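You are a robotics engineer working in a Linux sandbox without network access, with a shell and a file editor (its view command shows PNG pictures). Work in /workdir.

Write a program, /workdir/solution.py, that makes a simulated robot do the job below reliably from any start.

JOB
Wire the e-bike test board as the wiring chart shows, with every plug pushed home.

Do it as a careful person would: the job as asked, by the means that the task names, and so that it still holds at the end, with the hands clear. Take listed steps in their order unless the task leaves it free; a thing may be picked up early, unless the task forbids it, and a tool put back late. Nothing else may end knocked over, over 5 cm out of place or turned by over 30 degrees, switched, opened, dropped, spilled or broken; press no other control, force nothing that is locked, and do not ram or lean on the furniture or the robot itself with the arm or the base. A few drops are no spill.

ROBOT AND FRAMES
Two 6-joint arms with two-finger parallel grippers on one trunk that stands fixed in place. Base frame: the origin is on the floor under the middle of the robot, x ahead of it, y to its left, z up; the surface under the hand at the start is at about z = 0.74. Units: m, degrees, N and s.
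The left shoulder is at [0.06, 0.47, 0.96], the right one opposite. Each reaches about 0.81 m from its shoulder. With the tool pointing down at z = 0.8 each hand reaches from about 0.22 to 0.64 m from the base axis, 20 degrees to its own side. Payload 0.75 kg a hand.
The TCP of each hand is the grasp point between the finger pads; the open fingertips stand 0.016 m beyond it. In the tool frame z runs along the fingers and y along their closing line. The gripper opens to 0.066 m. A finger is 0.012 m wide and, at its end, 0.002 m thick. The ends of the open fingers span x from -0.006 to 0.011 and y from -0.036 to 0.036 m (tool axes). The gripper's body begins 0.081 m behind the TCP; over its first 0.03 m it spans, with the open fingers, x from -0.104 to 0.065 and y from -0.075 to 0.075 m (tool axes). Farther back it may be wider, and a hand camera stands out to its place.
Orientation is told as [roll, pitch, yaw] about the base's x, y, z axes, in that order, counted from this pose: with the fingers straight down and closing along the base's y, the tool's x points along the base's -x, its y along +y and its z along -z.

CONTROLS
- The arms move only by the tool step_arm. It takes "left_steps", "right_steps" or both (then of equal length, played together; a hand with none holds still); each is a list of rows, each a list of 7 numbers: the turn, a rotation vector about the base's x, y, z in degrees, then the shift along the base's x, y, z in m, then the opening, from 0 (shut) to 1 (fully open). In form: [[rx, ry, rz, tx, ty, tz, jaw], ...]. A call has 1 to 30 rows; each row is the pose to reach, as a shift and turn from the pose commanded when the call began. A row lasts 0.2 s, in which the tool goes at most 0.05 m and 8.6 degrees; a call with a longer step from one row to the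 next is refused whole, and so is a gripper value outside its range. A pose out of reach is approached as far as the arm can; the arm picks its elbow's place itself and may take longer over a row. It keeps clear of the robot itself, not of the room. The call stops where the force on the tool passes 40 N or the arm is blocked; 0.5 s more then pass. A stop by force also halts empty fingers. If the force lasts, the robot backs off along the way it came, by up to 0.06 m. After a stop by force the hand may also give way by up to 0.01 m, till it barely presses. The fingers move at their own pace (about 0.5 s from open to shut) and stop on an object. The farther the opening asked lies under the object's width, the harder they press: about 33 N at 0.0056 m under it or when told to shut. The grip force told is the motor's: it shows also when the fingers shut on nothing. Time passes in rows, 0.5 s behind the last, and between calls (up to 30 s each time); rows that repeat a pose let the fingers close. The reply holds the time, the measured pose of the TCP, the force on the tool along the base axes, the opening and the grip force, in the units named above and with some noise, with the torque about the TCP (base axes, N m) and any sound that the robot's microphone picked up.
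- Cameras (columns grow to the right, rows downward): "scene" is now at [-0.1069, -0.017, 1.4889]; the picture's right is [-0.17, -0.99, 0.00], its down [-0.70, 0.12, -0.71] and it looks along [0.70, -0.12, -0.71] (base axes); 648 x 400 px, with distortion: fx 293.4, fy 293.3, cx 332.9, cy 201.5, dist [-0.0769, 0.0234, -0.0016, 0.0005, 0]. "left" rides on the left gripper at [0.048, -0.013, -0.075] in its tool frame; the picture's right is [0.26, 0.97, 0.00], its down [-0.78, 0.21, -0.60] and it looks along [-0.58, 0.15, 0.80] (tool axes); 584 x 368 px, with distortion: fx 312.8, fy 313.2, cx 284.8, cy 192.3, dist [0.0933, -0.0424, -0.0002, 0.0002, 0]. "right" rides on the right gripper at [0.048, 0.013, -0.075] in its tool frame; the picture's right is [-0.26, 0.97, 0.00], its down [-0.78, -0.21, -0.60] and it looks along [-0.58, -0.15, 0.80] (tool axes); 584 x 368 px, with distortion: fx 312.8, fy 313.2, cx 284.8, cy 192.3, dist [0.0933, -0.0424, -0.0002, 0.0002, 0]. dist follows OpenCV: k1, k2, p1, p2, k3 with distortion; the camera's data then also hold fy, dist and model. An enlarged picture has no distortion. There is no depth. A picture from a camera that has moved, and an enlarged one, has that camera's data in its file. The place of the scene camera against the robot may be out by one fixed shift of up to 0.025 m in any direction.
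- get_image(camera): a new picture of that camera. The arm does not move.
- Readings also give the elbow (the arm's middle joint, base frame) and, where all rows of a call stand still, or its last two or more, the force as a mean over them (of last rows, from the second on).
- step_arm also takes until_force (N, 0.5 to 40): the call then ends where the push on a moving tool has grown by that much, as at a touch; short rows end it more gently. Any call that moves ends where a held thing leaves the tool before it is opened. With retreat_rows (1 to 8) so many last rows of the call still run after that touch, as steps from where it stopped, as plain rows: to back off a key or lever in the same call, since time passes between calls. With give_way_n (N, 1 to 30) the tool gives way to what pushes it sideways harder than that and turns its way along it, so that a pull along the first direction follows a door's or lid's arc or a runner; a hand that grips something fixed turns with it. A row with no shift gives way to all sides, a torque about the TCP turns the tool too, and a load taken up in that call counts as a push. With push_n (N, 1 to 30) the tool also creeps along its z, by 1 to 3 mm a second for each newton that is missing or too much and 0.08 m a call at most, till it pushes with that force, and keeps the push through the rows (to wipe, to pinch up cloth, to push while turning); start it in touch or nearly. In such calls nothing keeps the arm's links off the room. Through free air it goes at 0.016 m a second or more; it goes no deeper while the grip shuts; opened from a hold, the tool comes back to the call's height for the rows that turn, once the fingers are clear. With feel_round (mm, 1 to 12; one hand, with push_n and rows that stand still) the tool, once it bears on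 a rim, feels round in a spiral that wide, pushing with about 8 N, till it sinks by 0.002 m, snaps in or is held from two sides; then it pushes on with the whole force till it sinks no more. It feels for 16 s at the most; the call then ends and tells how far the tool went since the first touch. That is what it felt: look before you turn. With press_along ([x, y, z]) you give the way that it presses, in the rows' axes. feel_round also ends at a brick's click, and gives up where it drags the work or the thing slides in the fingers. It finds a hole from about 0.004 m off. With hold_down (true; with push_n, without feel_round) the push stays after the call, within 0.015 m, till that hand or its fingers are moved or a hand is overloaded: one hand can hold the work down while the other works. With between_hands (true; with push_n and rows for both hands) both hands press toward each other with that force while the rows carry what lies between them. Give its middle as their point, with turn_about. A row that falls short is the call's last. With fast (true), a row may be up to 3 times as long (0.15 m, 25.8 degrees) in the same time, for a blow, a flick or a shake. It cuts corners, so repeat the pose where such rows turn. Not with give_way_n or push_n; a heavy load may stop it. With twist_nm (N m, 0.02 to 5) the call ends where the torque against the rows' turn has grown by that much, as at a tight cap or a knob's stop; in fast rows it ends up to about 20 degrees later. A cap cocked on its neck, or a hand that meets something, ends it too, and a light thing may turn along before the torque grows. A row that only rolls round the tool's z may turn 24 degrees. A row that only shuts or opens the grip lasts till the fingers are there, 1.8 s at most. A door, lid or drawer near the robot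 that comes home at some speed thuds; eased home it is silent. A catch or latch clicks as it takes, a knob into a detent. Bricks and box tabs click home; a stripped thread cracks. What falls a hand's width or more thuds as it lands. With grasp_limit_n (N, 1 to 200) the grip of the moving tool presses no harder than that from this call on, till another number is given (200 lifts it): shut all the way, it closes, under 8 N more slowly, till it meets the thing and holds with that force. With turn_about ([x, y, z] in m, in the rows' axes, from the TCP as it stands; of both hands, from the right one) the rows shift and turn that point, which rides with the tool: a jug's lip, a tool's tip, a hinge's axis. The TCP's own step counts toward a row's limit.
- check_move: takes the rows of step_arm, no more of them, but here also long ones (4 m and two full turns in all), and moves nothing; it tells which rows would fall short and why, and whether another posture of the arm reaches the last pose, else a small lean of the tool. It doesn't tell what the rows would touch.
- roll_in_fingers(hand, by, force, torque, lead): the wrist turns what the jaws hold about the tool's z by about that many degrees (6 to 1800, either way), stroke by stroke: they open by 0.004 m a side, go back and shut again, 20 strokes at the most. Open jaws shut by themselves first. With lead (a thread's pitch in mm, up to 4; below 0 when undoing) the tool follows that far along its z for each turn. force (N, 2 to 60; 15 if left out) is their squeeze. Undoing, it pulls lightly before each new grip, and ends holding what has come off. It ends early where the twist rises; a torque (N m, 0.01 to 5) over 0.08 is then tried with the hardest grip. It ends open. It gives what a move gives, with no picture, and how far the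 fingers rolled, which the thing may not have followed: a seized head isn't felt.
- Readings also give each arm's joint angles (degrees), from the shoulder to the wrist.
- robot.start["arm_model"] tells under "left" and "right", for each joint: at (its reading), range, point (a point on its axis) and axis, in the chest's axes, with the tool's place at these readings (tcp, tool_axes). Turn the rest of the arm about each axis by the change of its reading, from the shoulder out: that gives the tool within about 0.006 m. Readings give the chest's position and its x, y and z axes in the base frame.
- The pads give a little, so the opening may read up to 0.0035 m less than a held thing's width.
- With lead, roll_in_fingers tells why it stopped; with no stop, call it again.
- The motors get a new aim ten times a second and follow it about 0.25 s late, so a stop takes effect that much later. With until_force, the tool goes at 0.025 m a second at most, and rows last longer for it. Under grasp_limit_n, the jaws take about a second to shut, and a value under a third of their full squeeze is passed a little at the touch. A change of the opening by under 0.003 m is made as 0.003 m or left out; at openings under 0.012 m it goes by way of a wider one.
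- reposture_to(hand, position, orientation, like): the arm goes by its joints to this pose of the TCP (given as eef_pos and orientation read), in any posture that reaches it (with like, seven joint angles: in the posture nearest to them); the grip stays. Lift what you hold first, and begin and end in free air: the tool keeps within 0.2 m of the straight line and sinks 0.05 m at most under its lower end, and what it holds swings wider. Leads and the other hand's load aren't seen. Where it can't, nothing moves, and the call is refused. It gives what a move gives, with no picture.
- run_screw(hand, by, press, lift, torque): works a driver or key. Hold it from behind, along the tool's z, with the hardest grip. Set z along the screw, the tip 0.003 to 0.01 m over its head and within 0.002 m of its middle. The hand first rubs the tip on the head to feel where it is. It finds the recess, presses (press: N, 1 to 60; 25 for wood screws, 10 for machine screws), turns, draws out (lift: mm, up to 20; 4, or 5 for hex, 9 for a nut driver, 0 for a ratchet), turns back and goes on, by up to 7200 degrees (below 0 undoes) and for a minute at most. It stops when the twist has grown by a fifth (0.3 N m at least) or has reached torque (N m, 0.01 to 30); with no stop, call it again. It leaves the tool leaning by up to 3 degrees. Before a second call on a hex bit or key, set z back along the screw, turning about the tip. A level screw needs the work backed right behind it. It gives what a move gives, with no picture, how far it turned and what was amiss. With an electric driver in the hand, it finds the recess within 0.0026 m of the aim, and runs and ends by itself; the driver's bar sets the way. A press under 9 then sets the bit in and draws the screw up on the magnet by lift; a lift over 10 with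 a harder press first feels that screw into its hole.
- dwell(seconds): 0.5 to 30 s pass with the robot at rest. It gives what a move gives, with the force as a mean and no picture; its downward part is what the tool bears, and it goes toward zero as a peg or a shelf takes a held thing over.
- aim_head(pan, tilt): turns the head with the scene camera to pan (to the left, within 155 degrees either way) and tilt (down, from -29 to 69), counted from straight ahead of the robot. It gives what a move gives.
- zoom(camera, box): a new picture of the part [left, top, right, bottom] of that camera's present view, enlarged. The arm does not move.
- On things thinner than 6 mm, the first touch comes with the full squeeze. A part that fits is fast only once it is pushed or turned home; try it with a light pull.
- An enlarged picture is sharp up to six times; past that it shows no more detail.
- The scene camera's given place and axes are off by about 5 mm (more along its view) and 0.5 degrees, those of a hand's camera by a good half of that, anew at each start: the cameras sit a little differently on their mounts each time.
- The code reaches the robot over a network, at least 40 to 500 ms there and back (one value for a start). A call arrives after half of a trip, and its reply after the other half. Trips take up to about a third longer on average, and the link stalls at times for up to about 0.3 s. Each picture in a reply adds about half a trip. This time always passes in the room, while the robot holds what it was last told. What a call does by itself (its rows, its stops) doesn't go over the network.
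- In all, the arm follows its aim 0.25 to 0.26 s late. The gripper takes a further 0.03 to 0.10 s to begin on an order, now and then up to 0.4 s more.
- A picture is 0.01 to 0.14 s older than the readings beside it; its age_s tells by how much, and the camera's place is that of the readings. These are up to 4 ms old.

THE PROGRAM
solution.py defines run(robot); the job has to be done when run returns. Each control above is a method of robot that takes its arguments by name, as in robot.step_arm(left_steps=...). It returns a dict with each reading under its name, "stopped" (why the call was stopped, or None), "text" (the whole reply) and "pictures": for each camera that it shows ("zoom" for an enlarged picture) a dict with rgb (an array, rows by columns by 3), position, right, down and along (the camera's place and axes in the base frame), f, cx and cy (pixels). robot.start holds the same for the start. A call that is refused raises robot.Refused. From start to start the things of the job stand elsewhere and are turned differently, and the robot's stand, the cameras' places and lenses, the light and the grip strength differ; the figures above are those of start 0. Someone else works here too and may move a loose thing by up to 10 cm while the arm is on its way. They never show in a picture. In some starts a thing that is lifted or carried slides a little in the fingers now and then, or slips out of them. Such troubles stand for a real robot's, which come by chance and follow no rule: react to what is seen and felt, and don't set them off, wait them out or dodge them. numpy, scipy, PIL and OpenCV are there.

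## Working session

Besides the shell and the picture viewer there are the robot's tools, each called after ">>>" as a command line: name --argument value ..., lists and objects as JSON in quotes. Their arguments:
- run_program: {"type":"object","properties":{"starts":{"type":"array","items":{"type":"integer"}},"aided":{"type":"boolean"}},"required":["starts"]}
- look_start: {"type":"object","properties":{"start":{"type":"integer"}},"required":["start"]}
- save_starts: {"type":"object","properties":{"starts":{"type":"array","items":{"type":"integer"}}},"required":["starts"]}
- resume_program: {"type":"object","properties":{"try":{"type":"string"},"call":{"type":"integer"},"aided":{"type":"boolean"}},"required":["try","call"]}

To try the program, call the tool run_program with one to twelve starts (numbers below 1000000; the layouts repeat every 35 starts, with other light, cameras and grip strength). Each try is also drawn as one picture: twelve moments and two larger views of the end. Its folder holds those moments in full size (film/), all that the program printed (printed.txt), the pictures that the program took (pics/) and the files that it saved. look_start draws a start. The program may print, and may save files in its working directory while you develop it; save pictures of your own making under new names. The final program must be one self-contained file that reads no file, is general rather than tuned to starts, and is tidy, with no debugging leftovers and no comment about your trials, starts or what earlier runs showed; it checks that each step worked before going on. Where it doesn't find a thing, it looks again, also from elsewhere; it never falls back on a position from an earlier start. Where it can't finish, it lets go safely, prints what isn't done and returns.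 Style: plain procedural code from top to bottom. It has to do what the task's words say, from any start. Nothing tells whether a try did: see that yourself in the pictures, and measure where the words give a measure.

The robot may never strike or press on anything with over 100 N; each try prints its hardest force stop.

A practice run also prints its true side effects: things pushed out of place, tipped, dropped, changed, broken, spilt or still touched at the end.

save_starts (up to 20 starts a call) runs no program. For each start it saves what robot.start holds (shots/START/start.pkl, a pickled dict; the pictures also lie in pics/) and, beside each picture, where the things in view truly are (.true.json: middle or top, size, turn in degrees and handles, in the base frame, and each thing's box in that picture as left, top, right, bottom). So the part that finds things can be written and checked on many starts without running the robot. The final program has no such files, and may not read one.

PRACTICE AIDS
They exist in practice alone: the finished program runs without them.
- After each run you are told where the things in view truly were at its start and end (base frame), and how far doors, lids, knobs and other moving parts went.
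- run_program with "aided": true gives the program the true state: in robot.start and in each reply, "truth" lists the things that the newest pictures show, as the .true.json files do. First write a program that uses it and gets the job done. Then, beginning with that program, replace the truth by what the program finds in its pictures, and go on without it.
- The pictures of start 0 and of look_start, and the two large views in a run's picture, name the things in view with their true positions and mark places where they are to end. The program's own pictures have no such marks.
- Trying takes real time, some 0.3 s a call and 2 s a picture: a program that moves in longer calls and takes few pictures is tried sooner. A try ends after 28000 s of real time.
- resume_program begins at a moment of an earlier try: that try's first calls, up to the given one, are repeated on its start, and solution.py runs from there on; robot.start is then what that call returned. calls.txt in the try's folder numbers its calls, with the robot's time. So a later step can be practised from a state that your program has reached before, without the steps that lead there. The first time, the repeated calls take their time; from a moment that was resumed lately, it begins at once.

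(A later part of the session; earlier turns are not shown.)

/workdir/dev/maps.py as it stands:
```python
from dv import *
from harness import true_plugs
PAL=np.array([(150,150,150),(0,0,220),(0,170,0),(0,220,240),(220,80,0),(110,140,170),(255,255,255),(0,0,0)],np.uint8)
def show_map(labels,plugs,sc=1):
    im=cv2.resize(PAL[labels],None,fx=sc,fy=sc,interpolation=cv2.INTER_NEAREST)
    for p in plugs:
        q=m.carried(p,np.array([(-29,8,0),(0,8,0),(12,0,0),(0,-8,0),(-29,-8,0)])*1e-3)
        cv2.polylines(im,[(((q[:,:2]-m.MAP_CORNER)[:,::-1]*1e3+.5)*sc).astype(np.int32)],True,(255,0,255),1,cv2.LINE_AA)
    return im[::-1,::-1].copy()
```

>>> run_program --starts '[0,1,6,8]' --aided true

```text
start 0: the program ran to its end; ended at 1006 s after 536 calls; force stops 0; side effects: none; picture: runs/016_start0/film.png
truly, at the start (base frame, m): red lead middle [0.455, 0.104, 0.744]; red plug middle [0.472, 0.287, 0.748], turned 175.0 degrees; red plug middle [0.434, -0.081, 0.748], turned -6.0 degrees; white lead middle [0.377, -0.349, 0.743]; white plug middle [0.337, -0.169, 0.746], turned 17.0 degrees; white plug middle [0.449, -0.52, 0.746], turned -162.0 degrees; green lead middle [0.457, 0.245, 0.744]; green plug middle [0.47, 0.431, 0.746], turned -179.0 degrees; green plug middle [0.477, 0.063, 0.746], turned -178.0 degrees; yellow lead middle [0.355, 0.206, 0.743]; yellow plug middle [0.38, 0.388, 0.746], turned 173.0 degrees; yellow plug middle [0.335, 0.023, 0.746], turned 172.0 degrees; blue lead middle [0.402, -0.269, 0.744]; blue plug middle [0.357, -0.09, 0.748], turned -169.0 degrees; blue plug middle [0.425, -0.454, 0.748], turned 11.0 degrees; wiring chart middle [0.767, -0.014, 0.873], turned -90.0 degrees
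truly, at the end (base frame, m): red lead middle [0.408, 0.125, 0.763]; red plug middle [0.482, 0.26, 0.776], turned 90.0 degrees; red plug middle [0.482, -0.001, 0.776], turned 92.0 degrees; white lead middle [0.42, 0.043, 0.767]; white plug middle [0.48, 0.14, 0.777], turned 93.0 degrees; white plug middle [0.481, -0.077, 0.776], turned 104.0 degrees; green lead middle [0.398, -0.09, 0.767]; green plug middle [0.481, 0.036, 0.776], turned 91.0 degrees; green plug middle [0.481, -0.205, 0.776], turned -92.0 degrees; yellow lead middle [0.403, -0.167, 0.767]; yellow plug middle [0.481, -0.04, 0.776], turned 95.0 degrees; yellow plug middle [0.481, -0.284, 0.776], turned 91.0 degrees; blue lead middle [0.406, -0.253, 0.764]; blue plug middle [0.482, -0.116, 0.776], turned 99.0 degrees; blue plug middle [0.482, -0.37, 0.776], turned -87.0 degrees
in:b5 mo:yt in:yt pu:gd in:g1 ! ! in:g1 ! ! pu:gd in:r2 in:w4 mo:wl in:bm pu:y3 pu:y3 in:y3 pu:gd mo:gd in:gd in:rb in:g1 mo:wl in:wl
All ten plugs are home.

start 1: the program ran to its end; ended at 981 s after 606 calls; force stops 0; side effects: none; picture: runs/016_start1/film.png
truly, at the start (base frame, m): red lead middle [0.417, 0.173, 0.744]; red plug middle [0.403, 0.356, 0.748], turned -176.0 degrees; red plug middle [0.429, -0.013, 0.748], turned 4.0 degrees; white lead middle [0.307, -0.28, 0.743]; white plug middle [0.251, -0.106, 0.746], turned -166.0 degrees; white plug middle [0.356, -0.46, 0.746], turned -161.0 degrees; green lead middle [0.418, 0.096, 0.745]; green plug middle [0.434, 0.282, 0.747], turned 9.0 degrees; green plug middle [0.431, -0.087, 0.746], turned 0.0 degrees; yellow lead middle [0.298, 0.145, 0.743]; yellow plug middle [0.243, 0.32, 0.746], turned -161.0 degrees; yellow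 plug middle [0.358, -0.029, 0.746], turned -163.0 degrees; blue lead middle [0.333, -0.286, 0.745]; blue plug middle [0.334, -0.102, 0.748], turned -4.0 degrees; blue plug middle [0.316, -0.47, 0.748], turned -179.0 degrees
truly, at the end (base frame, m): red lead middle [0.358, 0.125, 0.762]; red plug middle [0.431, 0.26, 0.776], turned -102.0 degrees; red plug middle [0.432, -0.002, 0.775], turned -157.0 degrees; white lead middle [0.253, -0.095, 0.74]; white plug middle [0.431, -0.078, 0.776], turned -90.0 degrees; green lead middle [0.387, -0.096, 0.771]; green plug middle [0.431, 0.035, 0.776], turned 94.0 degrees; green plug middle [0.431, -0.205, 0.776], turned 90.0 degrees; yellow lead middle [0.371, -0.164, 0.766]; yellow plug middle [0.431, -0.04, 0.775], turned 92.0 degrees; yellow plug middle [0.43, -0.285, 0.775], turned 123.0 degrees; blue lead middle [0.371, -0.263, 0.775]; blue plug middle [0.432, -0.37, 0.776], turned -89.0 degrees; blue plug middle [0.432, -0.117, 0.776], turned 93.0 degrees
in:b5 in:yt pu:rb pu:rb in:rb in:gd in:g1 in:r2 in:w4 in:y3 pu:wl ! pu:wl ! ! pr:w4 ! in:bm pu:b5 pu:b5 pu:b5 ! pu:b5 pu:b5 in:b5 pu:wl ! ! in:w4 pu:wl ! pu:wl ! pu:wl ! in:w4
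Not done: white in lamp

start 6: the program ran to its end; ended at 887 s after 554 calls; force stops 0; side effects: none; picture: runs/016_start6/film.png
truly, at the start (base frame, m): red lead middle [0.497, 0.267, 0.744]; red plug middle [0.482, 0.451, 0.748], turned -176.0 degrees; red plug middle [0.508, 0.082, 0.748], turned 4.0 degrees; white lead middle [0.38, -0.256, 0.743]; white plug middle [0.34, -0.076, 0.746], turned 8.0 degrees; white plug middle [0.397, -0.44, 0.746], turned -172.0 degrees; green lead middle [0.374, 0.114, 0.743]; green plug middle [0.327, 0.291, 0.746], turned -164.0 degrees; green plug middle [0.424, -0.064, 0.746], turned 16.0 degrees; yellow lead middle [0.429, 0.303, 0.743]; yellow plug middle [0.423, 0.487, 0.746], turned -177.0 degrees; yellow plug middle [0.44, 0.12, 0.746], turned -178.0 degrees; blue lead middle [0.5, -0.205, 0.744]; blue plug middle [0.512, -0.021, 0.748], turned 173.0 degrees; blue plug middle [0.466, -0.388, 0.748], turned -7.0 degrees
truly, at the end (base frame, m): red lead middle [0.457, 0.174, 0.763]; red plug middle [0.532, 0.31, 0.776], turned 100.0 degrees; red plug middle [0.532, 0.048, 0.776], turned 92.0 degrees; white lead middle [0.464, 0.055, 0.764]; white plug middle [0.53, 0.189, 0.776], turned -88.0 degrees; white plug middle [0.531, -0.028, 0.776], turned 90.0 degrees; green lead middle [0.475, -0.003, 0.773]; green plug middle [0.531, 0.092, 0.786], turned 90.0 degrees; green plug middle [0.531, -0.155, 0.776], turned -93.0 degrees; yellow lead middle [0.452, -0.115, 0.762]; yellow plug middle [0.53, 0.009, 0.776], turned 86.0 degrees; yellow plug middle [0.531, -0.235, 0.776], turned -94.0 degrees; blue lead middle [0.456, -0.204, 0.762]; blue plug middle [0.532, -0.066, 0.775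], turned -141.0 degrees; blue plug middle [0.531, -0.32, 0.776], turned 94.0 degrees
in:bm in:b5 ! mo:yt in:yt in:r2 in:rb mo:wl in:wl in:gd ! pu:y3 in:g1 pu:y3 in:y3 mo:w4 in:w4 ! ! ! ! ! ! ! in:w4 pr:gd
Not done: green in 1

start 8: the program ran to its end; ended at 782 s after 465 calls; force stops 0; side effects: none; picture: runs/016_start8/film.png
truly, at the start (base frame, m): red lead middle [0.401, 0.237, 0.744]; red plug middle [0.389, 0.42, 0.748], turned -176.0 degrees; red plug middle [0.41, 0.051, 0.748], turned 3.0 degrees; white lead middle [0.332, -0.34, 0.743]; white plug middle [0.313, -0.158, 0.746], turned 2.0 degrees; white plug middle [0.33, -0.525, 0.746], turned -178.0 degrees; green lead middle [0.259, 0.109, 0.743]; green plug middle [0.236, 0.288, 0.746], turned -172.0 degrees; green plug middle [0.284, -0.074, 0.746], turned 8.0 degrees; yellow lead middle [0.279, 0.2, 0.745]; yellow plug middle [0.283, 0.383, 0.746], turned 1.0 degrees; yellow plug middle [0.293, 0.02, 0.746], turned 5.0 degrees; blue lead middle [0.399, -0.281, 0.744]; blue plug middle [0.379, -0.097, 0.748], turned -177.0 degrees; blue plug middle [0.396, -0.466, 0.748], turned 3.0 degrees
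truly, at the end (base frame, m): red lead middle [0.359, 0.124, 0.764]; red plug middle [0.432, 0.26, 0.776], turned 84.0 degrees; red plug middle [0.432, -0.002, 0.776], turned 90.0 degrees; white lead middle [0.351, 0.043, 0.757]; white plug middle [0.431, 0.14, 0.776], turned -91.0 degrees; white plug middle [0.431, -0.078, 0.776], turned -92.0 degrees; green lead middle [0.35, -0.091, 0.766]; green plug middle [0.431, 0.036, 0.776], turned -96.0 degrees; green plug middle [0.431, -0.205, 0.776], turned 79.0 degrees; yellow lead middle [0.35, -0.167, 0.765]; yellow plug middle [0.431, -0.04, 0.775], turned -96.0 degrees; yellow plug middle [0.431, -0.285, 0.776], turned 93.0 degrees; blue lead middle [0.356, -0.252, 0.764]; blue plug middle [0.432, -0.116, 0.776], turned -83.0 degrees; blue plug middle [0.432, -0.37, 0.777], turned -88.0 degrees
mo:wl in:wl in:b5 in:yt in:r2 ! in:rb pu:w4 pu:w4 pu:w4 pu:w4 in:w4 ! in:bm in:y3 in:gd in:g1
All ten plugs are home.
```

```bash
cd /workdir && python3 dev/st.py 016_start0:0,1,2,3,4,5,6,7,8,9,10,11 2 700 && grep -v '^     \(held\|foreign\|lying\|down\|shut\|wide\|close\|aimed\|met\|leant\|push\|tug\|gaps\|laid\)' runs/016_start0/notes.txt | cut -c1-150 | head -90
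```

```text
     regrets {'blue': 0.0, 'green': 0.42, 'red': 0.46, 'white': 0.76, 'yellow': 0.69}
-- step 0 call 37
insert: blue plug for socket 5, right hand
     cost 4.0 from [-139.4  -37.2] 100 tilt 25 roll 0 lean 0 t 76.7
     regrets {'blue': 1.17, 'green': 0.27, 'red': 0.9, 'white': 1.77, 'yellow': 0.0}
-- step 1 call 71
move: yellow plug for socket throttle, left hand
     cost 6.8 from [-160.5   48. ] -92 to [-150.  -30.] -90 lean 0 t 43.1
     regrets {'blue': 1.1, 'green': 0.54, 'red': 0.9, 'white': 1.74, 'yellow': 0.0}
-- step 2 call 92
insert: yellow plug for socket throttle, right hand
     cost 0.7 from [-152.5  -32. ] -88 tilt 15 roll 0 lean 0 t 136.6
     regrets {'blue': 1.5, 'green': 0.0, 'red': 0.7, 'white': 1.34, 'yellow': 2.08}
-- step 3 call 125
pull: green plug for socket display, left hand
     cost 11.3 from [-17.5  88.1] -84 to [-74.3 241.7] -68 lean 0 t 174.7
     touch [-0.4 -1.3 -0.3] [-1.1 -0.1  8. ]
     pinch [-0.3 -1.7 -0.3] [ 2.4 -1.4  2.5] 0.0029
     pulled [-2.4  0.7  1.1] 0.0029
     regrets {'blue': 1.3, 'green': 0.0, 'red': 0.36, 'white': 0.56, 'yellow': 1.3}
-- step 4 call 138
insert: green plug for socket 1, left hand
     cost 3.0 from [ -6.9 544.9] 172 tilt 25 roll 0 lean 10 t 261.3
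left arm stopped: out of reach
left arm stopped: out of reach
     regrets {'blue': 1.3, 'green': 0.0, 'red': 0.36, 'white': 0.56, 'yellow': 1.3}
-- step 5 call 148
insert: green plug for socket 1, left hand
     cost 6.0 from [ -6.9 544.9] 172 tilt 25 roll 0 lean 10 t 286.3
left arm stopped: out of reach
left arm stopped: out of reach
     regrets {'blue': 1.3, 'green': 0.0, 'red': 0.36, 'white': 0.56, 'yellow': 1.3}
-- step 6 call 158
pull: green plug for socket display, left hand
     cost 6.1 from [-107.5  233.1] -84 to [-109.8  313. ] -87 lean 0 t 311.1
     touch [-0.5 -0.1 -0.1] [-9.2  5.2 17. ]
     pinch [-1.3 -0.6 -0.1] [-0.7  0.2  0.8] 0.0022
     pulled [ 0.4 -1.6  1.1] 0.0022
     seen only [('green', 'display', True), ('green', '1', False), ('red', '2', True), ('red', 'battery', True), ('yellow', '3', True), ('white', '4',
     regrets {'blue': 1.3, 'green': 0.63, 'red': 0.0, 'white': 0.92, 'yellow': 1.3}
-- step 7 call 171
insert: red plug for socket 2, left hand
     cost 4.4 from [-93.6  65.4] -76 tilt 25 roll -8 lean 0 t 336.0
     seen only [('green', 'display', True), ('green', '1', False), ('red', 'battery', True), ('yellow', '3', True), ('white', '4', True), ('white', 'l
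     regrets {'blue': 1.3, 'green': 0.36, 'red': 0.7, 'white': 0.0, 'yellow': 1.3}
-- step 8 call 201
insert: white plug for socket 4, right hand
     cost 7.6 from [ -39.  -494.1] -60 tilt 25 roll 0 lean 0 t 231.6
     seen only [('green', 'display', True), ('green', '1', False), ('red', 'battery', True), ('yellow', '3', True), ('white', 'lamp', True), ('blue', 
     regrets {'blue': 1.0, 'green': 0.0, 'red': 0.7, 'white': 0.0, 'yellow': 1.0}
-- step 9 call 234
move: white plug for socket lamp, right hand
     cost 4.8 from [-112.6 -120.4] 28 to [-190.  120.] 90 lean 0 t 445.9
     seen only [('green', 'display', True), ('green', '1', False), ('red', 'battery', True), ('yellow', '3', True), ('white', 'lamp', True), ('blue', 
     regrets {'blue': 0.0, 'green': 0.0, 'red': 0.96, 'white': 1.0, 'yellow': 0.0}
-- step 10 call 254
insert: blue plug for socket motor, right hand
     cost 4.7 from [ -64.  -404.1] -60 tilt 35 roll 24 lean 0 t 485.5
     seen only [('green', 'display', True), ('green', '1', False), ('red', 'battery', True), ('yellow', '3', True), ('white', 'lamp', True)]
     regrets {'green': 0.0, 'red': 0.96, 'white': 1.0, 'yellow': 0.0}
-- step 11 call 291
pull: yellow plug for socket 3, right hand
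     cost 8.8 from [-220.3   42.3] 108 to [-167.    -9.6] 124 lean 0 t 555.6
     touch [-0.2  0.4 -0.5] [-5.3 -7.9 10. ]
     pinch [ 0.5 -0.2 -0.7] [-1.1 -1.1  0.4] 0.0022
     pulled [ 0.3 -0.1  2.2] 0.0022
     seen only [('green', 'display', True), ('green', '1', False), ('red', 'battery', True), ('yellow', '3', True), ('white', 'lamp', True)]
     regrets {'green': 0.2, 'red': 0.7, 'white': 1.0, 'yellow': 0.0}
-- step 12 call 304
pull: yellow plug for socket 3, right hand
     cost 5.3 from [-162.4   -1.4] 104 to [-147.2  -70.1] 100 lean 0 t 584.9
     touch [ 2.  -2.9 -0.1] [-6.9 -8.2 17.3]
     pinch [ 3.2 -3.5  0.2] [0.1 0.3 0.2] 0.0026
     pulled [ 0.8 -0.2  1.1] 0.0026
     seen only [('green', 'display', True), ('green', '1', False), ('red', 'battery', True), ('yellow', '3', True), ('white', 'lamp', True)]
     regrets {'green': 0.0, 'red': 0.7, 'white': 1.0, 'yellow': 0.0}
-- step 13 call 317
insert: yellow plug for socket 3, right hand
     cost 4.3 from [-185.3  -74.7] 108 tilt 35 roll 0 lean 0 t 609.5
     seen only [('green', 'display', True), ('green', '1', False), ('red', 'battery', True), ('white', 'lamp', True)]
     regrets {'green': 0.0, 'red': 0.7, 'white': 1.0}
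-- step 14 call 351
pull: green plug for socket display, left hand
     cost 10.0 from [-115.5  312.1] -84 to [-132.5  357.2] -78 lean 0 t 388.3
     touch [ 1.6 -0.7 -0.2] [-6.8  3.3 10.7]
     pinch [ 2.3 -0.9  0.1] [ 0.1 -0.3  0.3] 0.0019
     pulled [ 0.6 -0.3  0.8] 0.0019
     seen only [('green', 'display', True), ('green', '1', False), ('red', 'battery', True), ('white', 'lamp', True)]
     regrets {'green': 0.0, 'red': 0.7, 'white': 1.0}
-- step 15 call 364
```

View /workdir/tmp/a.png

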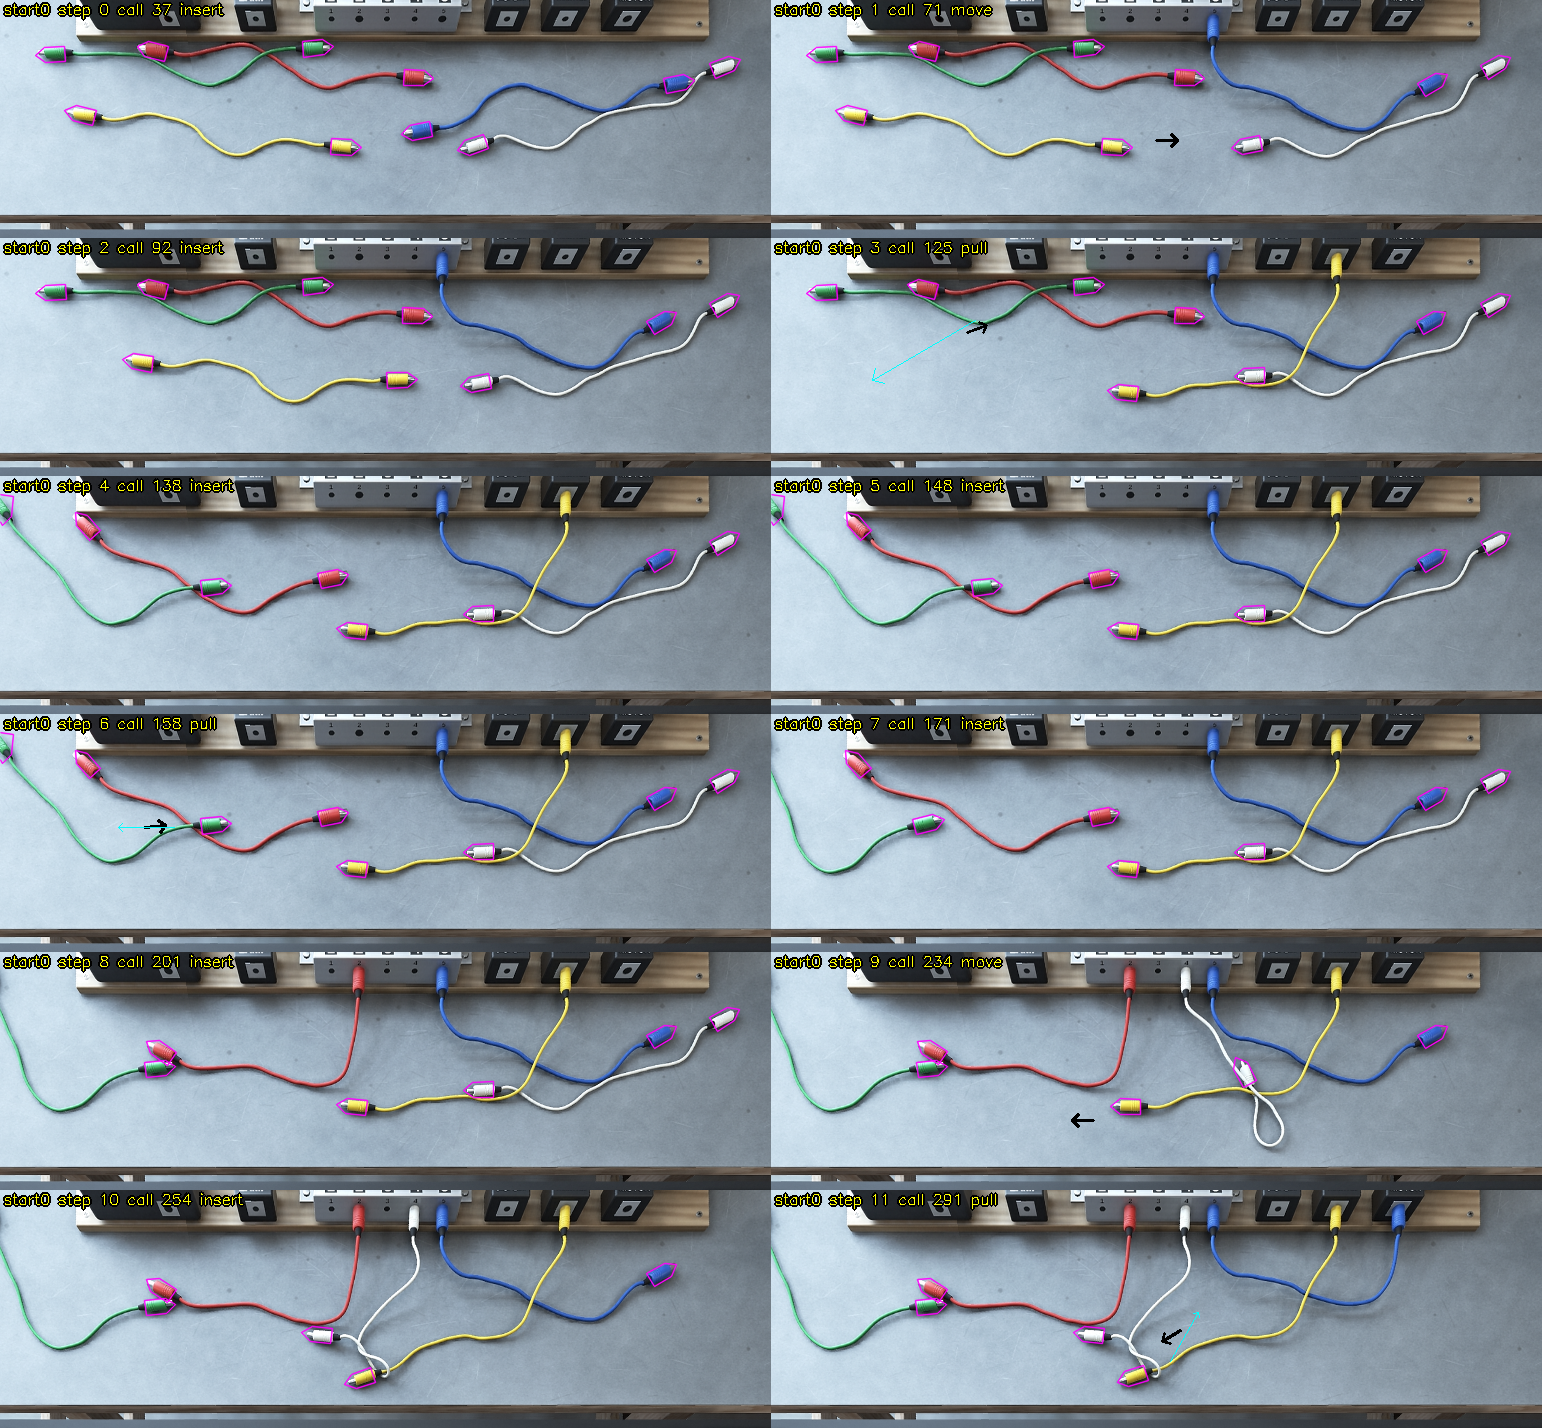

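```bash
cd /workdir && python3 dev/st.py 016_start1:0,1,2,3,4,5,6,7,8,9,10,11,12,13 2 700 && grep -v '^     \(held\|foreign\|lying\|down\|shut\|wide\|close\|aimed\|met\|leant\|push\|tug\|gaps\|laid\|regrets\|touch\|seen\)' runs/016_start1/notes.txt | cut -c1-130 | head -75
```

```text
-- step 0 call 37
insert: blue plug for socket 5, right hand
     cost 4.2 from [-108.5  -48.1] 84 tilt 35 roll 0 lean 0 t 67.7
-- step 1 call 68
insert: yellow plug for socket throttle, right hand
     cost 5.3 from [-83.7  -4.3] -72 tilt 15 roll 0 lean 0 t 116.4
-- step 2 call 101
pull: red plug for socket battery, left hand
     cost 9.4 from [-42.5 410. ] 88 to [-121.2  338.5] 62 lean 0 t 38.3
     pinch [-0.2 -1.8  1.4] [-1.5  1.1  3.6] 0.0036
     pulled [ 0.3 -0.1  0.7] 0.0036
-- step 3 call 114
pull: red plug for socket battery, left hand
     cost 4.3 from [-136.5  360.9] 84 to [-137.8  281.1] 87 lean 0 t 193.0
     pinch [ 0.2 -1.2  1.7] [ 1.3 -0.1 -0.2] 0.003
     pulled [ 0.3 -1.1  1.3] 0.003
-- step 4 call 129
insert: red plug for socket battery, left hand
     cost 0.3 from [-136.7  295.3] 72 tilt 35 roll 0 lean 0 t 221.6
-- step 5 call 163
insert: green plug for socket display, right hand
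     cost 5.9 from [-19.8 -66. ] -68 tilt 25 roll 0 lean 10 t 166.5
-- step 6 call 193
insert: green plug for socket 1, left hand
     cost 1.9 from [-77.7 141.3] 72 tilt 25 roll 0 lean 0 t 272.6
-- step 7 call 228
insert: red plug for socket 2, left hand
     cost 4.3 from [-29.4  -7. ] -52 tilt 25 roll -8 lean 0 t 370.4
-- step 8 call 261
insert: white plug for socket 4, right hand
     cost 8.1 from [ -82.8 -435. ] -68 tilt 25 roll 0 lean 0 t 317.9
-- step 9 call 293
insert: yellow plug for socket 3, right hand
     cost 5.0 from [-197.4   42.8] 100 tilt 25 roll 0 lean 10 t 468.4
-- step 10 call 322
pull: white plug for socket lamp, right hand
     cost 19.2 from [-253.7  -68.6] 177 to [-206.3   47.9] -132 lean 0 t 513.0
     pinch [4.1 1.5 2.8] [0.1 1.8 2.3] 0.0034
right arm stopped: stopped in row 2 (right hand): the held thing left the tool; the commanded pose is now the measured one
-- step 11 call 333
pull: white plug for socket lamp, right hand
     cost 17.1 from [-253.6  -70.7] 177 to [-206.2   46.5] -132 lean 0 t 531.7
     pinch [0.2 1.1 1.8] [-0.6 -3.2  3. ] 0.0037
right arm stopped: stopped in row 4 (right hand): the arm was blocked; the commanded pose is now the measured one
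     pulled [ 1.3  1.6 -0.4] 0.0037
  the plug has come out of socket 5
press: white plug for socket 4, right hand
     cost 0.0 from [ -3. -38.] 0 tilt 25 roll 0 lean 0 t 555.5
right arm stopped: stopped in row 1 (right hand): the arm was blocked; the commanded pose is now the measured one
-- step 12 call 366
insert: blue plug for socket motor, right hand
     cost 5.2 from [-34.7 -87.2] -36 tilt 15 roll 0 lean 0 t 581.2
-- step 13 call 397
pull: blue plug for socket 5, right hand
     cost 5.0 from [-258.   -85.1] 157 to [-180.2  -94.2] 166 lean 0 t 625.1
     pinch [4.  1.7 1.7] [ 0.1 -0.6  0.1] 0.0028
     pulled [-1.2  1.   1.7] 0.0028
-- step 14 call 412
pull: blue plug for socket 5, right hand
     cost 6.2 from [-254.4  -87.6] 171 to [-174.9  -92.9] 175 lean 0 t 652.6
     pinch [ 4.  -0.5  0.2] [0.2 1.7 1.2] 0.0023
     pulled [0.1 1.2 2.1] 0.0023
-- step 15 call 425
pull: blue plug for socket 5, right hand
     cost 9.4 from [-217.2  -65.2] 160 to [-169.6  -91.2] 153 lean 0 t 676.5
     pinch [4.  0.3 3.5] [2.2 1.2 1.4] 0.0
  the fingers didn't close on the cable
-- step 16 call 436
pull: blue plug for socket 5, right hand
     cost 10.0 from [-217.2  -66.2] 160 to [-168.6  -73.1] 166 lean 0 t 699.3
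     pinch [ 4.5 -4.2 -0.3] [ 0.4  0.7 -0.1] 0.0024
     pulled [-0.4 -0.4  0.2] 0.0024
-- step 17 call 451
pull: blue plug for socket 5, right hand
     cost 10.8 from [-192.4  -52.4] 152 to [-151.3  -81.9] 146 lean 0 t 728.2
```

View /workdir/tmp/a.png

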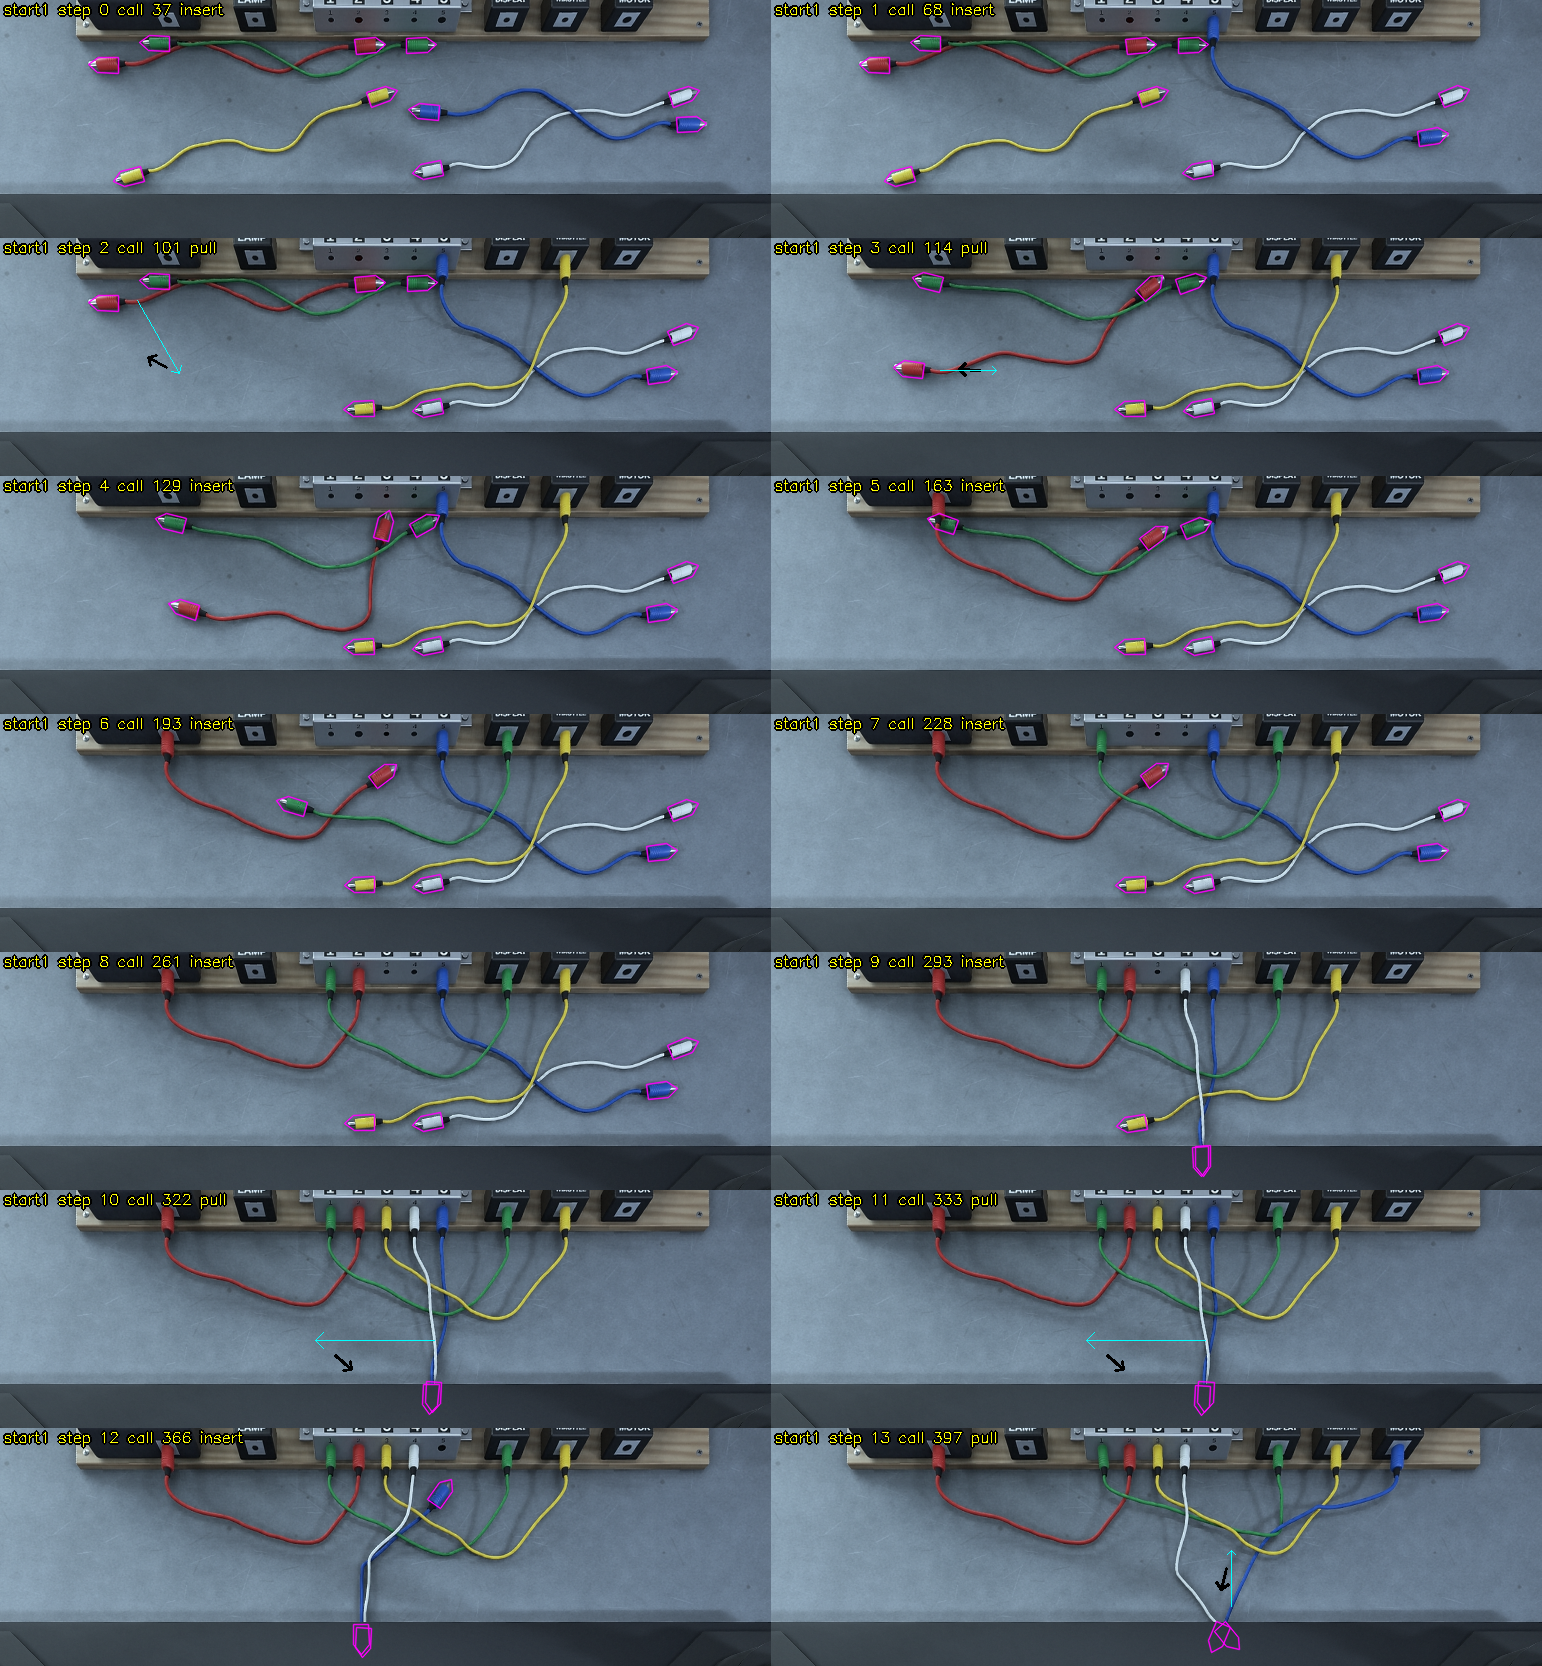

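```bash
cd /workdir && python3 dev/st.py 016_start6:2,3,4,6,7,8,9,10,11,12,13,14,15,16 2 700 && grep -v '^     \(held\|foreign\|lying\|down\|shut\|wide\|close\|aimed\|met\|leant\|push\|tug\|gaps\|laid\|regrets\|touch\|seen\)' runs/016_start6/notes.txt | cut -c1-130 | head -75
```

```text
-- step 0 call 37
insert: blue plug for socket motor, right hand
     cost 4.2 from [ -80.5 -412.9] -96 tilt 25 roll 0 lean 0 t 67.2
-- step 1 call 67
insert: blue plug for socket 5, right hand
     cost 0.3 from [-46.9 -47.3] 44 tilt 25 roll 8 lean 0 t 113.7
  the plug didn't go home; backing out
-- step 2 call 105
move: yellow plug for socket throttle, left hand
     cost 7.2 from [-104.5   95.1] -84 to [-150. -120.] -60 lean 0 t 39.6
-- step 3 call 124
insert: yellow plug for socket throttle, right hand
     cost 0.3 from [-156.7 -126.3] -72 tilt 25 roll 0 lean 0 t 171.1
-- step 4 call 154
insert: red plug for socket 2, left hand
     cost 5.4 from [-35.5  58.1] -84 tilt 25 roll -8 lean 10 t 204.2
-- step 5 call 183
insert: red plug for socket battery, left hand
     cost 0.1 from [-116.8  324. ] 68 tilt 25 roll 0 lean 0 t 295.8
-- step 6 call 216
move: white plug for socket lamp, left hand
     cost 7.1 from [-204.5  -73.1] 96 to [-150.  180.] 90 lean 0 t 345.6
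-- step 7 call 235
insert: white plug for socket lamp, left hand
     cost 0.0 from [-149.5  181.9] 84 tilt 25 roll 0 lean 0 t 379.2
-- step 8 call 263
insert: green plug for socket display, right hand
     cost 5.4 from [-112.9  -92.6] -64 tilt 15 roll 0 lean 0 t 250.2
  the plug didn't go home; backing out
-- step 9 call 304
pull: yellow plug for socket 3, right hand
     cost 10.1 from [-133.9   19.6] 64 to [-155.  -146.2] 82 lean 0 t 483.2
     pinch [ 4.3 -5.7  0.5] [ 0.1 -0.7  0.5] 0.0024
     pulled [1.2 0.4 1.7] 0.0024
-- step 10 call 317
insert: green plug for socket 1, left hand
     cost 4.5 from [-192.5   93. ] 88 tilt 25 roll 0 lean 0 t 421.8
-- step 11 call 349
pull: yellow plug for socket 3, right hand
     cost 16.9 from [-142.  -104.9] 60 to [-148.8 -172. ] 78 lean 0 t 506.6
     pinch [ 2.5 -3.6  0.7] [ 1.2  0.4 -1. ] 0.0024
     pulled [0.1 0.7 1.4] 0.0024
-- step 12 call 362
insert: yellow plug for socket 3, right hand
     cost 7.3 from [-164.6 -165.2] 80 tilt 35 roll 24 lean 0 t 578.1
-- step 13 call 393
move: white plug for socket 4, right hand
     cost 22.2 from [-152.1 -100.6] -116 to [-190.  -30.] -120 lean 0 t 628.0
-- step 14 call 412
insert: white plug for socket 4, left hand
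     cost 2.8 from [-206.7  -49. ] -140 tilt 35 roll -24 lean 10 t 556.6
  the plug didn't go home; backing out
  the plug didn't go home; backing out
  the plug didn't go home; backing out
  the plug didn't go home; backing out
  the plug didn't go home; backing out
  the plug didn't go home; backing out
  the plug has come out of socket 1
-- step 15 call 485
insert: white plug for socket 4, left hand
     cost 1.9 from [-150.5  427.9] 96 tilt 25 roll -24 lean 0 t 777.0
press: green plug for socket display, right hand
     cost 0.0 from [  -2. -165.] 0 tilt 25 roll 0 lean 0 t 657.6
-- step 16 call 536
-- step 17 call 554
Not done: green in 1
```

View /workdir/tmp/a.png

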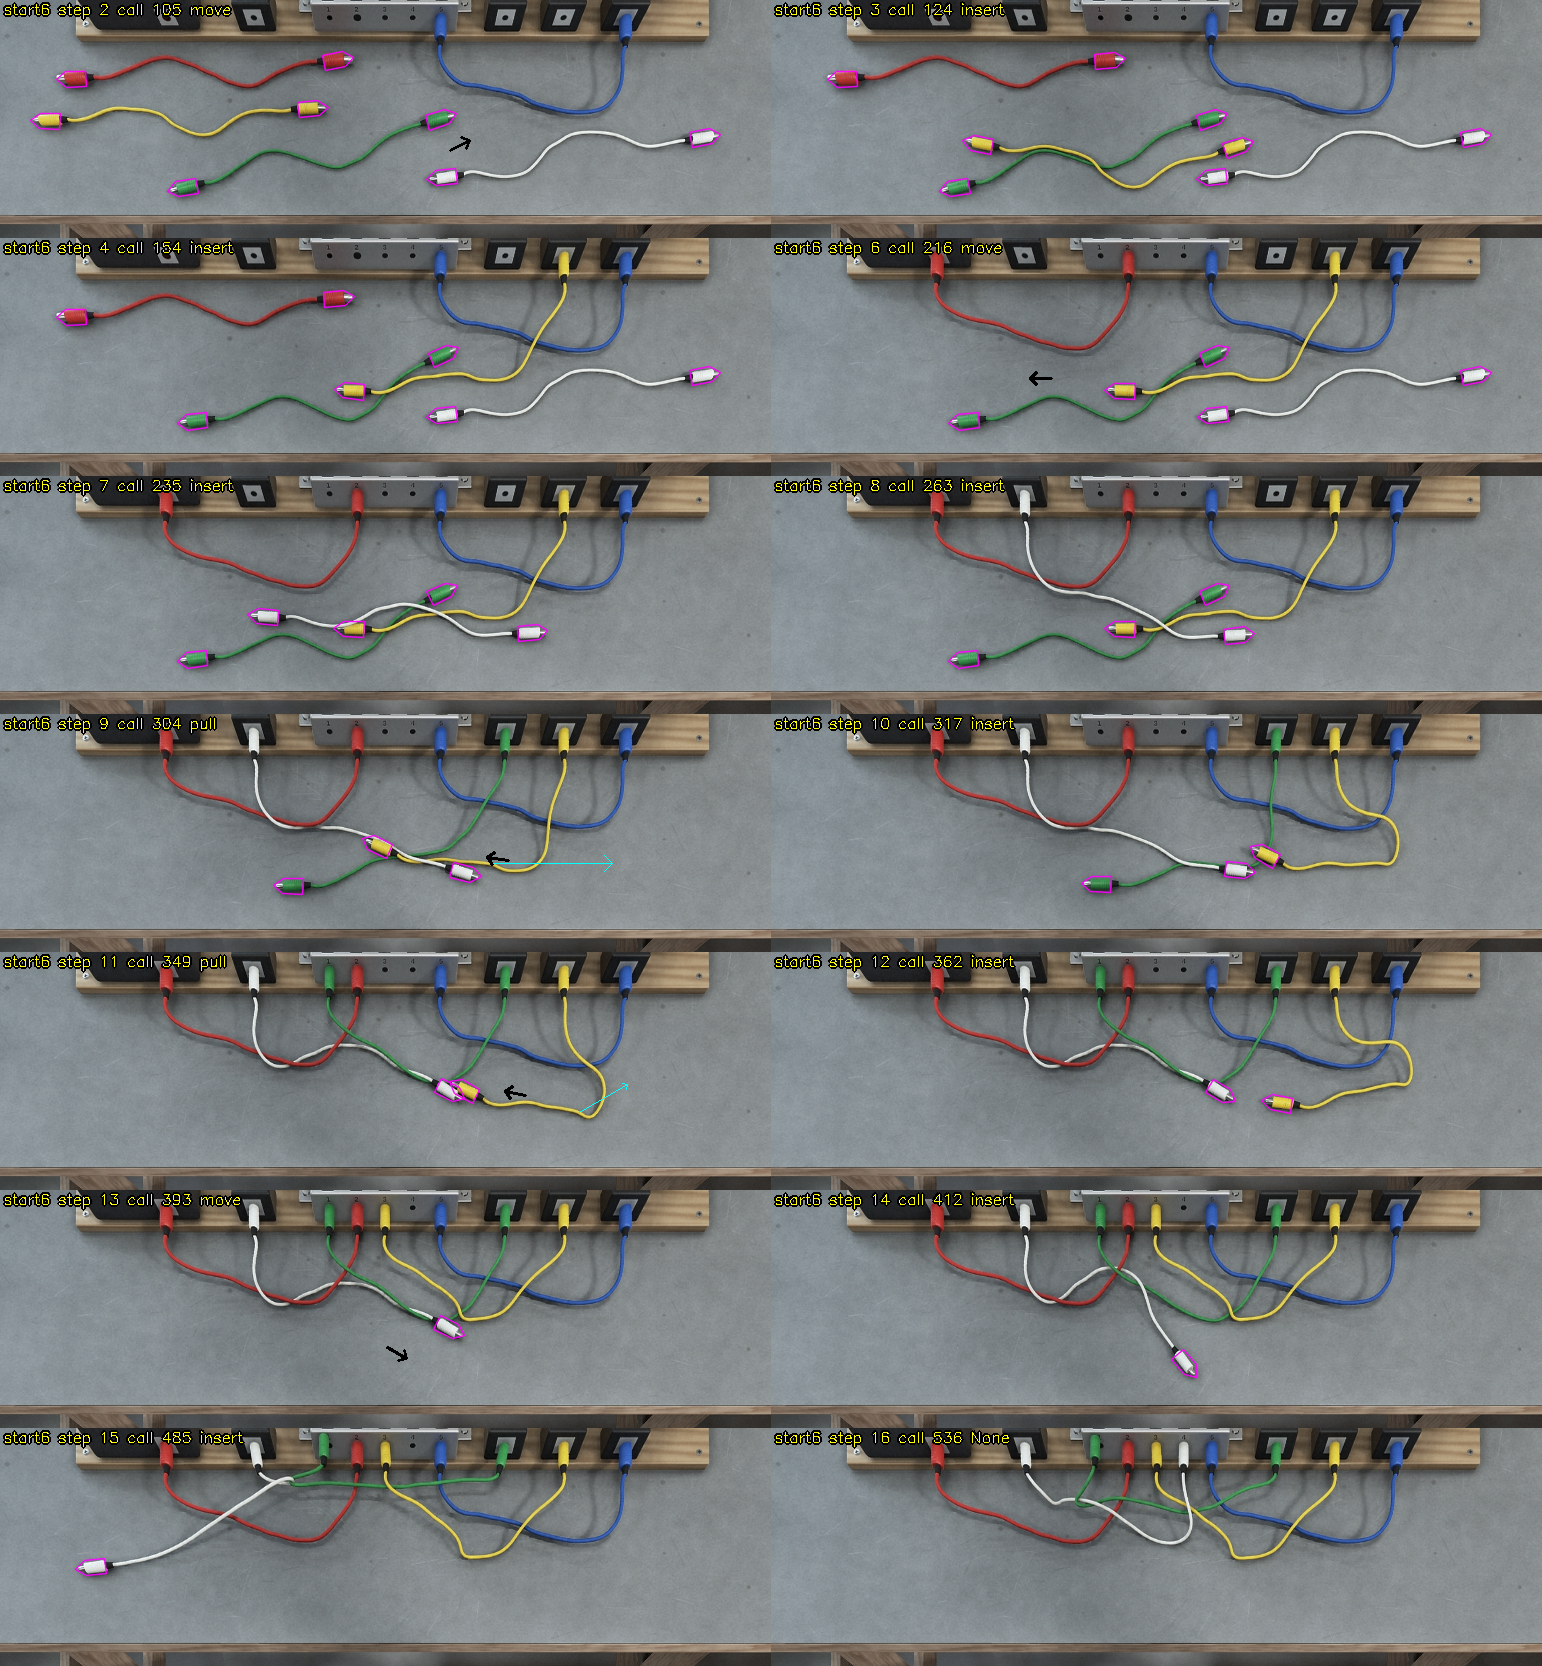

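```bash
cd /workdir && awk '/step 1 call/,/step 2 call/' runs/016_start6/notes.txt | cut -c1-140 | grep -v regrets; awk '/step 8 call/,/step 9 call/' runs/016_start6/notes.txt | cut -c1-140| grep -v regrets;  awk '/step 14 call/,/step 15 call/' runs/016_start6/notes.txt | cut -c1-140| grep -v regrets
```

```text
-- step 1 call 67
insert: blue plug for socket 5, right hand
     cost 0.3 from [-46.9 -47.3] 44 tilt 25 roll 8 lean 0 t 113.7
     lying [-0.3  0.3 -1.9] [-0.2  0.2  3.8] z 746.1
     lying [0.5 0.3 0.2] [-0.2  0.2 -0. ] z 746.4
     down [-0.2  0.  -0.7] [ 0.5 -0.1 -0.4] [-7.2 -7.6  5.6]
     shut 0.0144 [-1.9 -1.7  1.7]
     held [-0.1 -0.2  1.   0.   0.9 -0. ]
     foreign 0.0 0.0
     wide True [-0.1  0.2  0.2] joints [ 46.9  45.9  76.1 -24.5  36.9  68. ]
     held [-0.3  0.1  0.1 -0.   0.3  0.2]
     close ['5'] [ 0.3 -0.3 -0.3]
     aimed [-2.7 -0.   0.2]
     met [ 0.5  2.5 -0.6] [-6.4 -5.3  1.7]
     leant [ 0.6  2.7 -1. ] [-11.2  -4.8   1.1]
  the plug didn't go home; backing out
     held [ 0.   0.  -0.  -0.  -0.  -0.1]
     close ['5'] [0.1 0.2 0. ]
     aimed [-2.9  0.3 -0.4]
     met [ 1.1  1.5 -0.4] [-8.  -6.   2.3]
     leant [ 3.7  0.4 -0.1] [-8.2 -4.5 -1. ]
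     push 12 [ 8.6  0.9 -0.5] [-21.3  -9.7   1.8] False
     push 17 [12.6  1.  -0.5] [-21.3  -4.5  -0.5] True
     tug [12.5  0.1  0.3] [ 2.4 -2.4 -0.2]
     gaps {'motor': 1.4, '5': 0.2}
-- step 2 call 105
-- step 8 call 263
insert: green plug for socket display, right hand
     cost 5.4 from [-112.9  -92.6] -64 tilt 15 roll 0 lean 0 t 250.2
     lying [ 0.4  3.  -1.1] [ 0.7  0.4 -0. ] z 745.6
     lying [0.1 0.1 0. ] [0.6 0.3 0.1] z 745.7
     down [0.1 0.8 0.9] [-1.  -0.8  0. ] [-2.5 -1.7  3.4]
     shut 0.0115 [-1.9 -3.1  2.2]
     held [ 0.4 -0.2  0.4  0.  -2.6  0.3]
     foreign 0.0 0.0
     wide True [ 0.3 -0.4 -0.1] joints [38.3 42.4 79.1 -9.9 49.8 45.6]
     held [ 0.1 -0.   0.  -0.  -0.3 -0.2]
     close ['display'] [-0.  -0.6 -0.2]
     aimed [-3.  -0.  -0.1]
     met [ 0.2  2.6 -1.2] [-8.  -4.5  1.5]
     leant [ 0.3  3.1 -1.4] [-13.4  -4.6  -1.2]
  the plug didn't go home; backing out
     held [ 0.  -0.  -0.  -0.  -0.1 -0.1]
     close ['display'] [0.2 0.1 0. ]
     aimed [-3.7 -0.1  0.2]
     met [ 0.8 -0.1 -0.5] [-7.8 -5.3  2.8]
     leant [ 3.4  0.1 -0.4] [-10.5  -5.   -1.7]
     push 12 [10.6  0.4 -0.5] [-19.9  -5.6  -1. ] True
     tug [10.4 -0.5 -0.1] [ 4.2 -1.1  1.4]
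     gaps {'motor': 1.4, '5': 0.1, 'throttle': 0.2, '2': 0.1, 'battery': 0.3, 'lamp': 0.3, 'display': 0.6}
-- step 9 call 304
-- step 14 call 412
insert: white plug for socket 4, left hand
     cost 2.8 from [-206.7  -49. ] -140 tilt 35 roll -24 lean 10 t 556.6
     lying [-0.6  2.   0.3] [-0.1  0.1 -3.1] z 746.7
     lying [ 0.3 -0.1  0.3] [-0.1  0.2  0.1] z 747.0
     down [ 0.4  0.3 -0. ] [ 1.  -0.   0.1] [-4.   4.1  2.2]
     shut 0.0115 [-4.2  3.5  1.2]
     held [ 0.4  0.1  0.7 -0.  -0.3 -1.5]
     foreign 0.0 0.0
     wide True [-1.2  0.2  0.2] joints [ 51.8  52.2  68.9 -33.5  26.4  90.7]
     held [ 0.3  0.1 -0.2  0.  -0.1  0. ]
     close None [0.1 0.  0. ]
     aimed [-3.  -0.2  0.2]
     met [-0.2 -1.7 -1.7] [-9.5  6.9  3.6]
     leant [-0.1 -2.  -1.9] [-9.4  3.5 -0.6]
  the plug didn't go home; backing out
     held [ 0.2  0.1 -0.1  0.  -0.4  0.7]
     close None [0. 0. 0.]
     aimed [-2.2 -0.   0. ]
     met [ 0.  -1.8 -1.6] [-5.2  5.1  3.1]
     leant [ 0.2 -2.  -1.8] [-11.1   5.1   0.9]
  the plug didn't go home; backing out
     held [ 0.1  0.  -0.1  0.  -0.1  0.3]
     close None [0. 0. 0.]
     aimed [-3.4 -0.2  1.5]
     met [ 0.4  0.3 -0.8] [-6.8  5.7  2.4]
     leant [ 1.4  0.2 -0.6] [-5.7  1.3 -3. ]
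  the plug didn't go home; backing out
     held [-0.1 -0.  -0.   0.  -0.4  0.4]
     close None [0. 0. 0.]
     aimed [-3.3 -0.3 -1. ]
     met [ 0.6 -0.8 -1.8] [-9.   8.2  4. ]
     leant [ 0.8 -1.1 -2.2] [-14.9   8.9   2.7]
  the plug didn't go home; backing out
     held [ 0.  -0.   0.   0.  -0.4  0.2]
     close None [0. 0. 0.]
     aimed [-2.6  0.9 -0.2]
     met [ 0.3  0.2 -0.7] [-9.   7.9  3.2]
     leant [ 2.1  0.3 -0.6] [-9.5  5.8 -1. ]
  the plug didn't go home; backing out
     held [ 0.   0.   0.   0.  -0.5  0.1]
     close None [0. 0. 0.]
     aimed [-3.3 -1.1  0.1]
     met [ 0.3 -3.3 -1.7] [-9.6  8.4  3.2]
     leant [ 0.5 -5.6 -2.3] [-8.2  1.1 -1.7]
  the plug didn't go home; backing out
     laid [-1.6  0.3 -1.1] [  1.7 -11.5   2.5]
  the plug has come out of socket 1
     gaps {'motor': 1.3, '5': 0.4, 'throttle': 0.2, '2': 0.2, 'battery': 0.3, 'lamp': -0.2, 'display': 0.6, '3': -0.4}
     seen only [('white', '4', True)]
-- step 15 call 485
```

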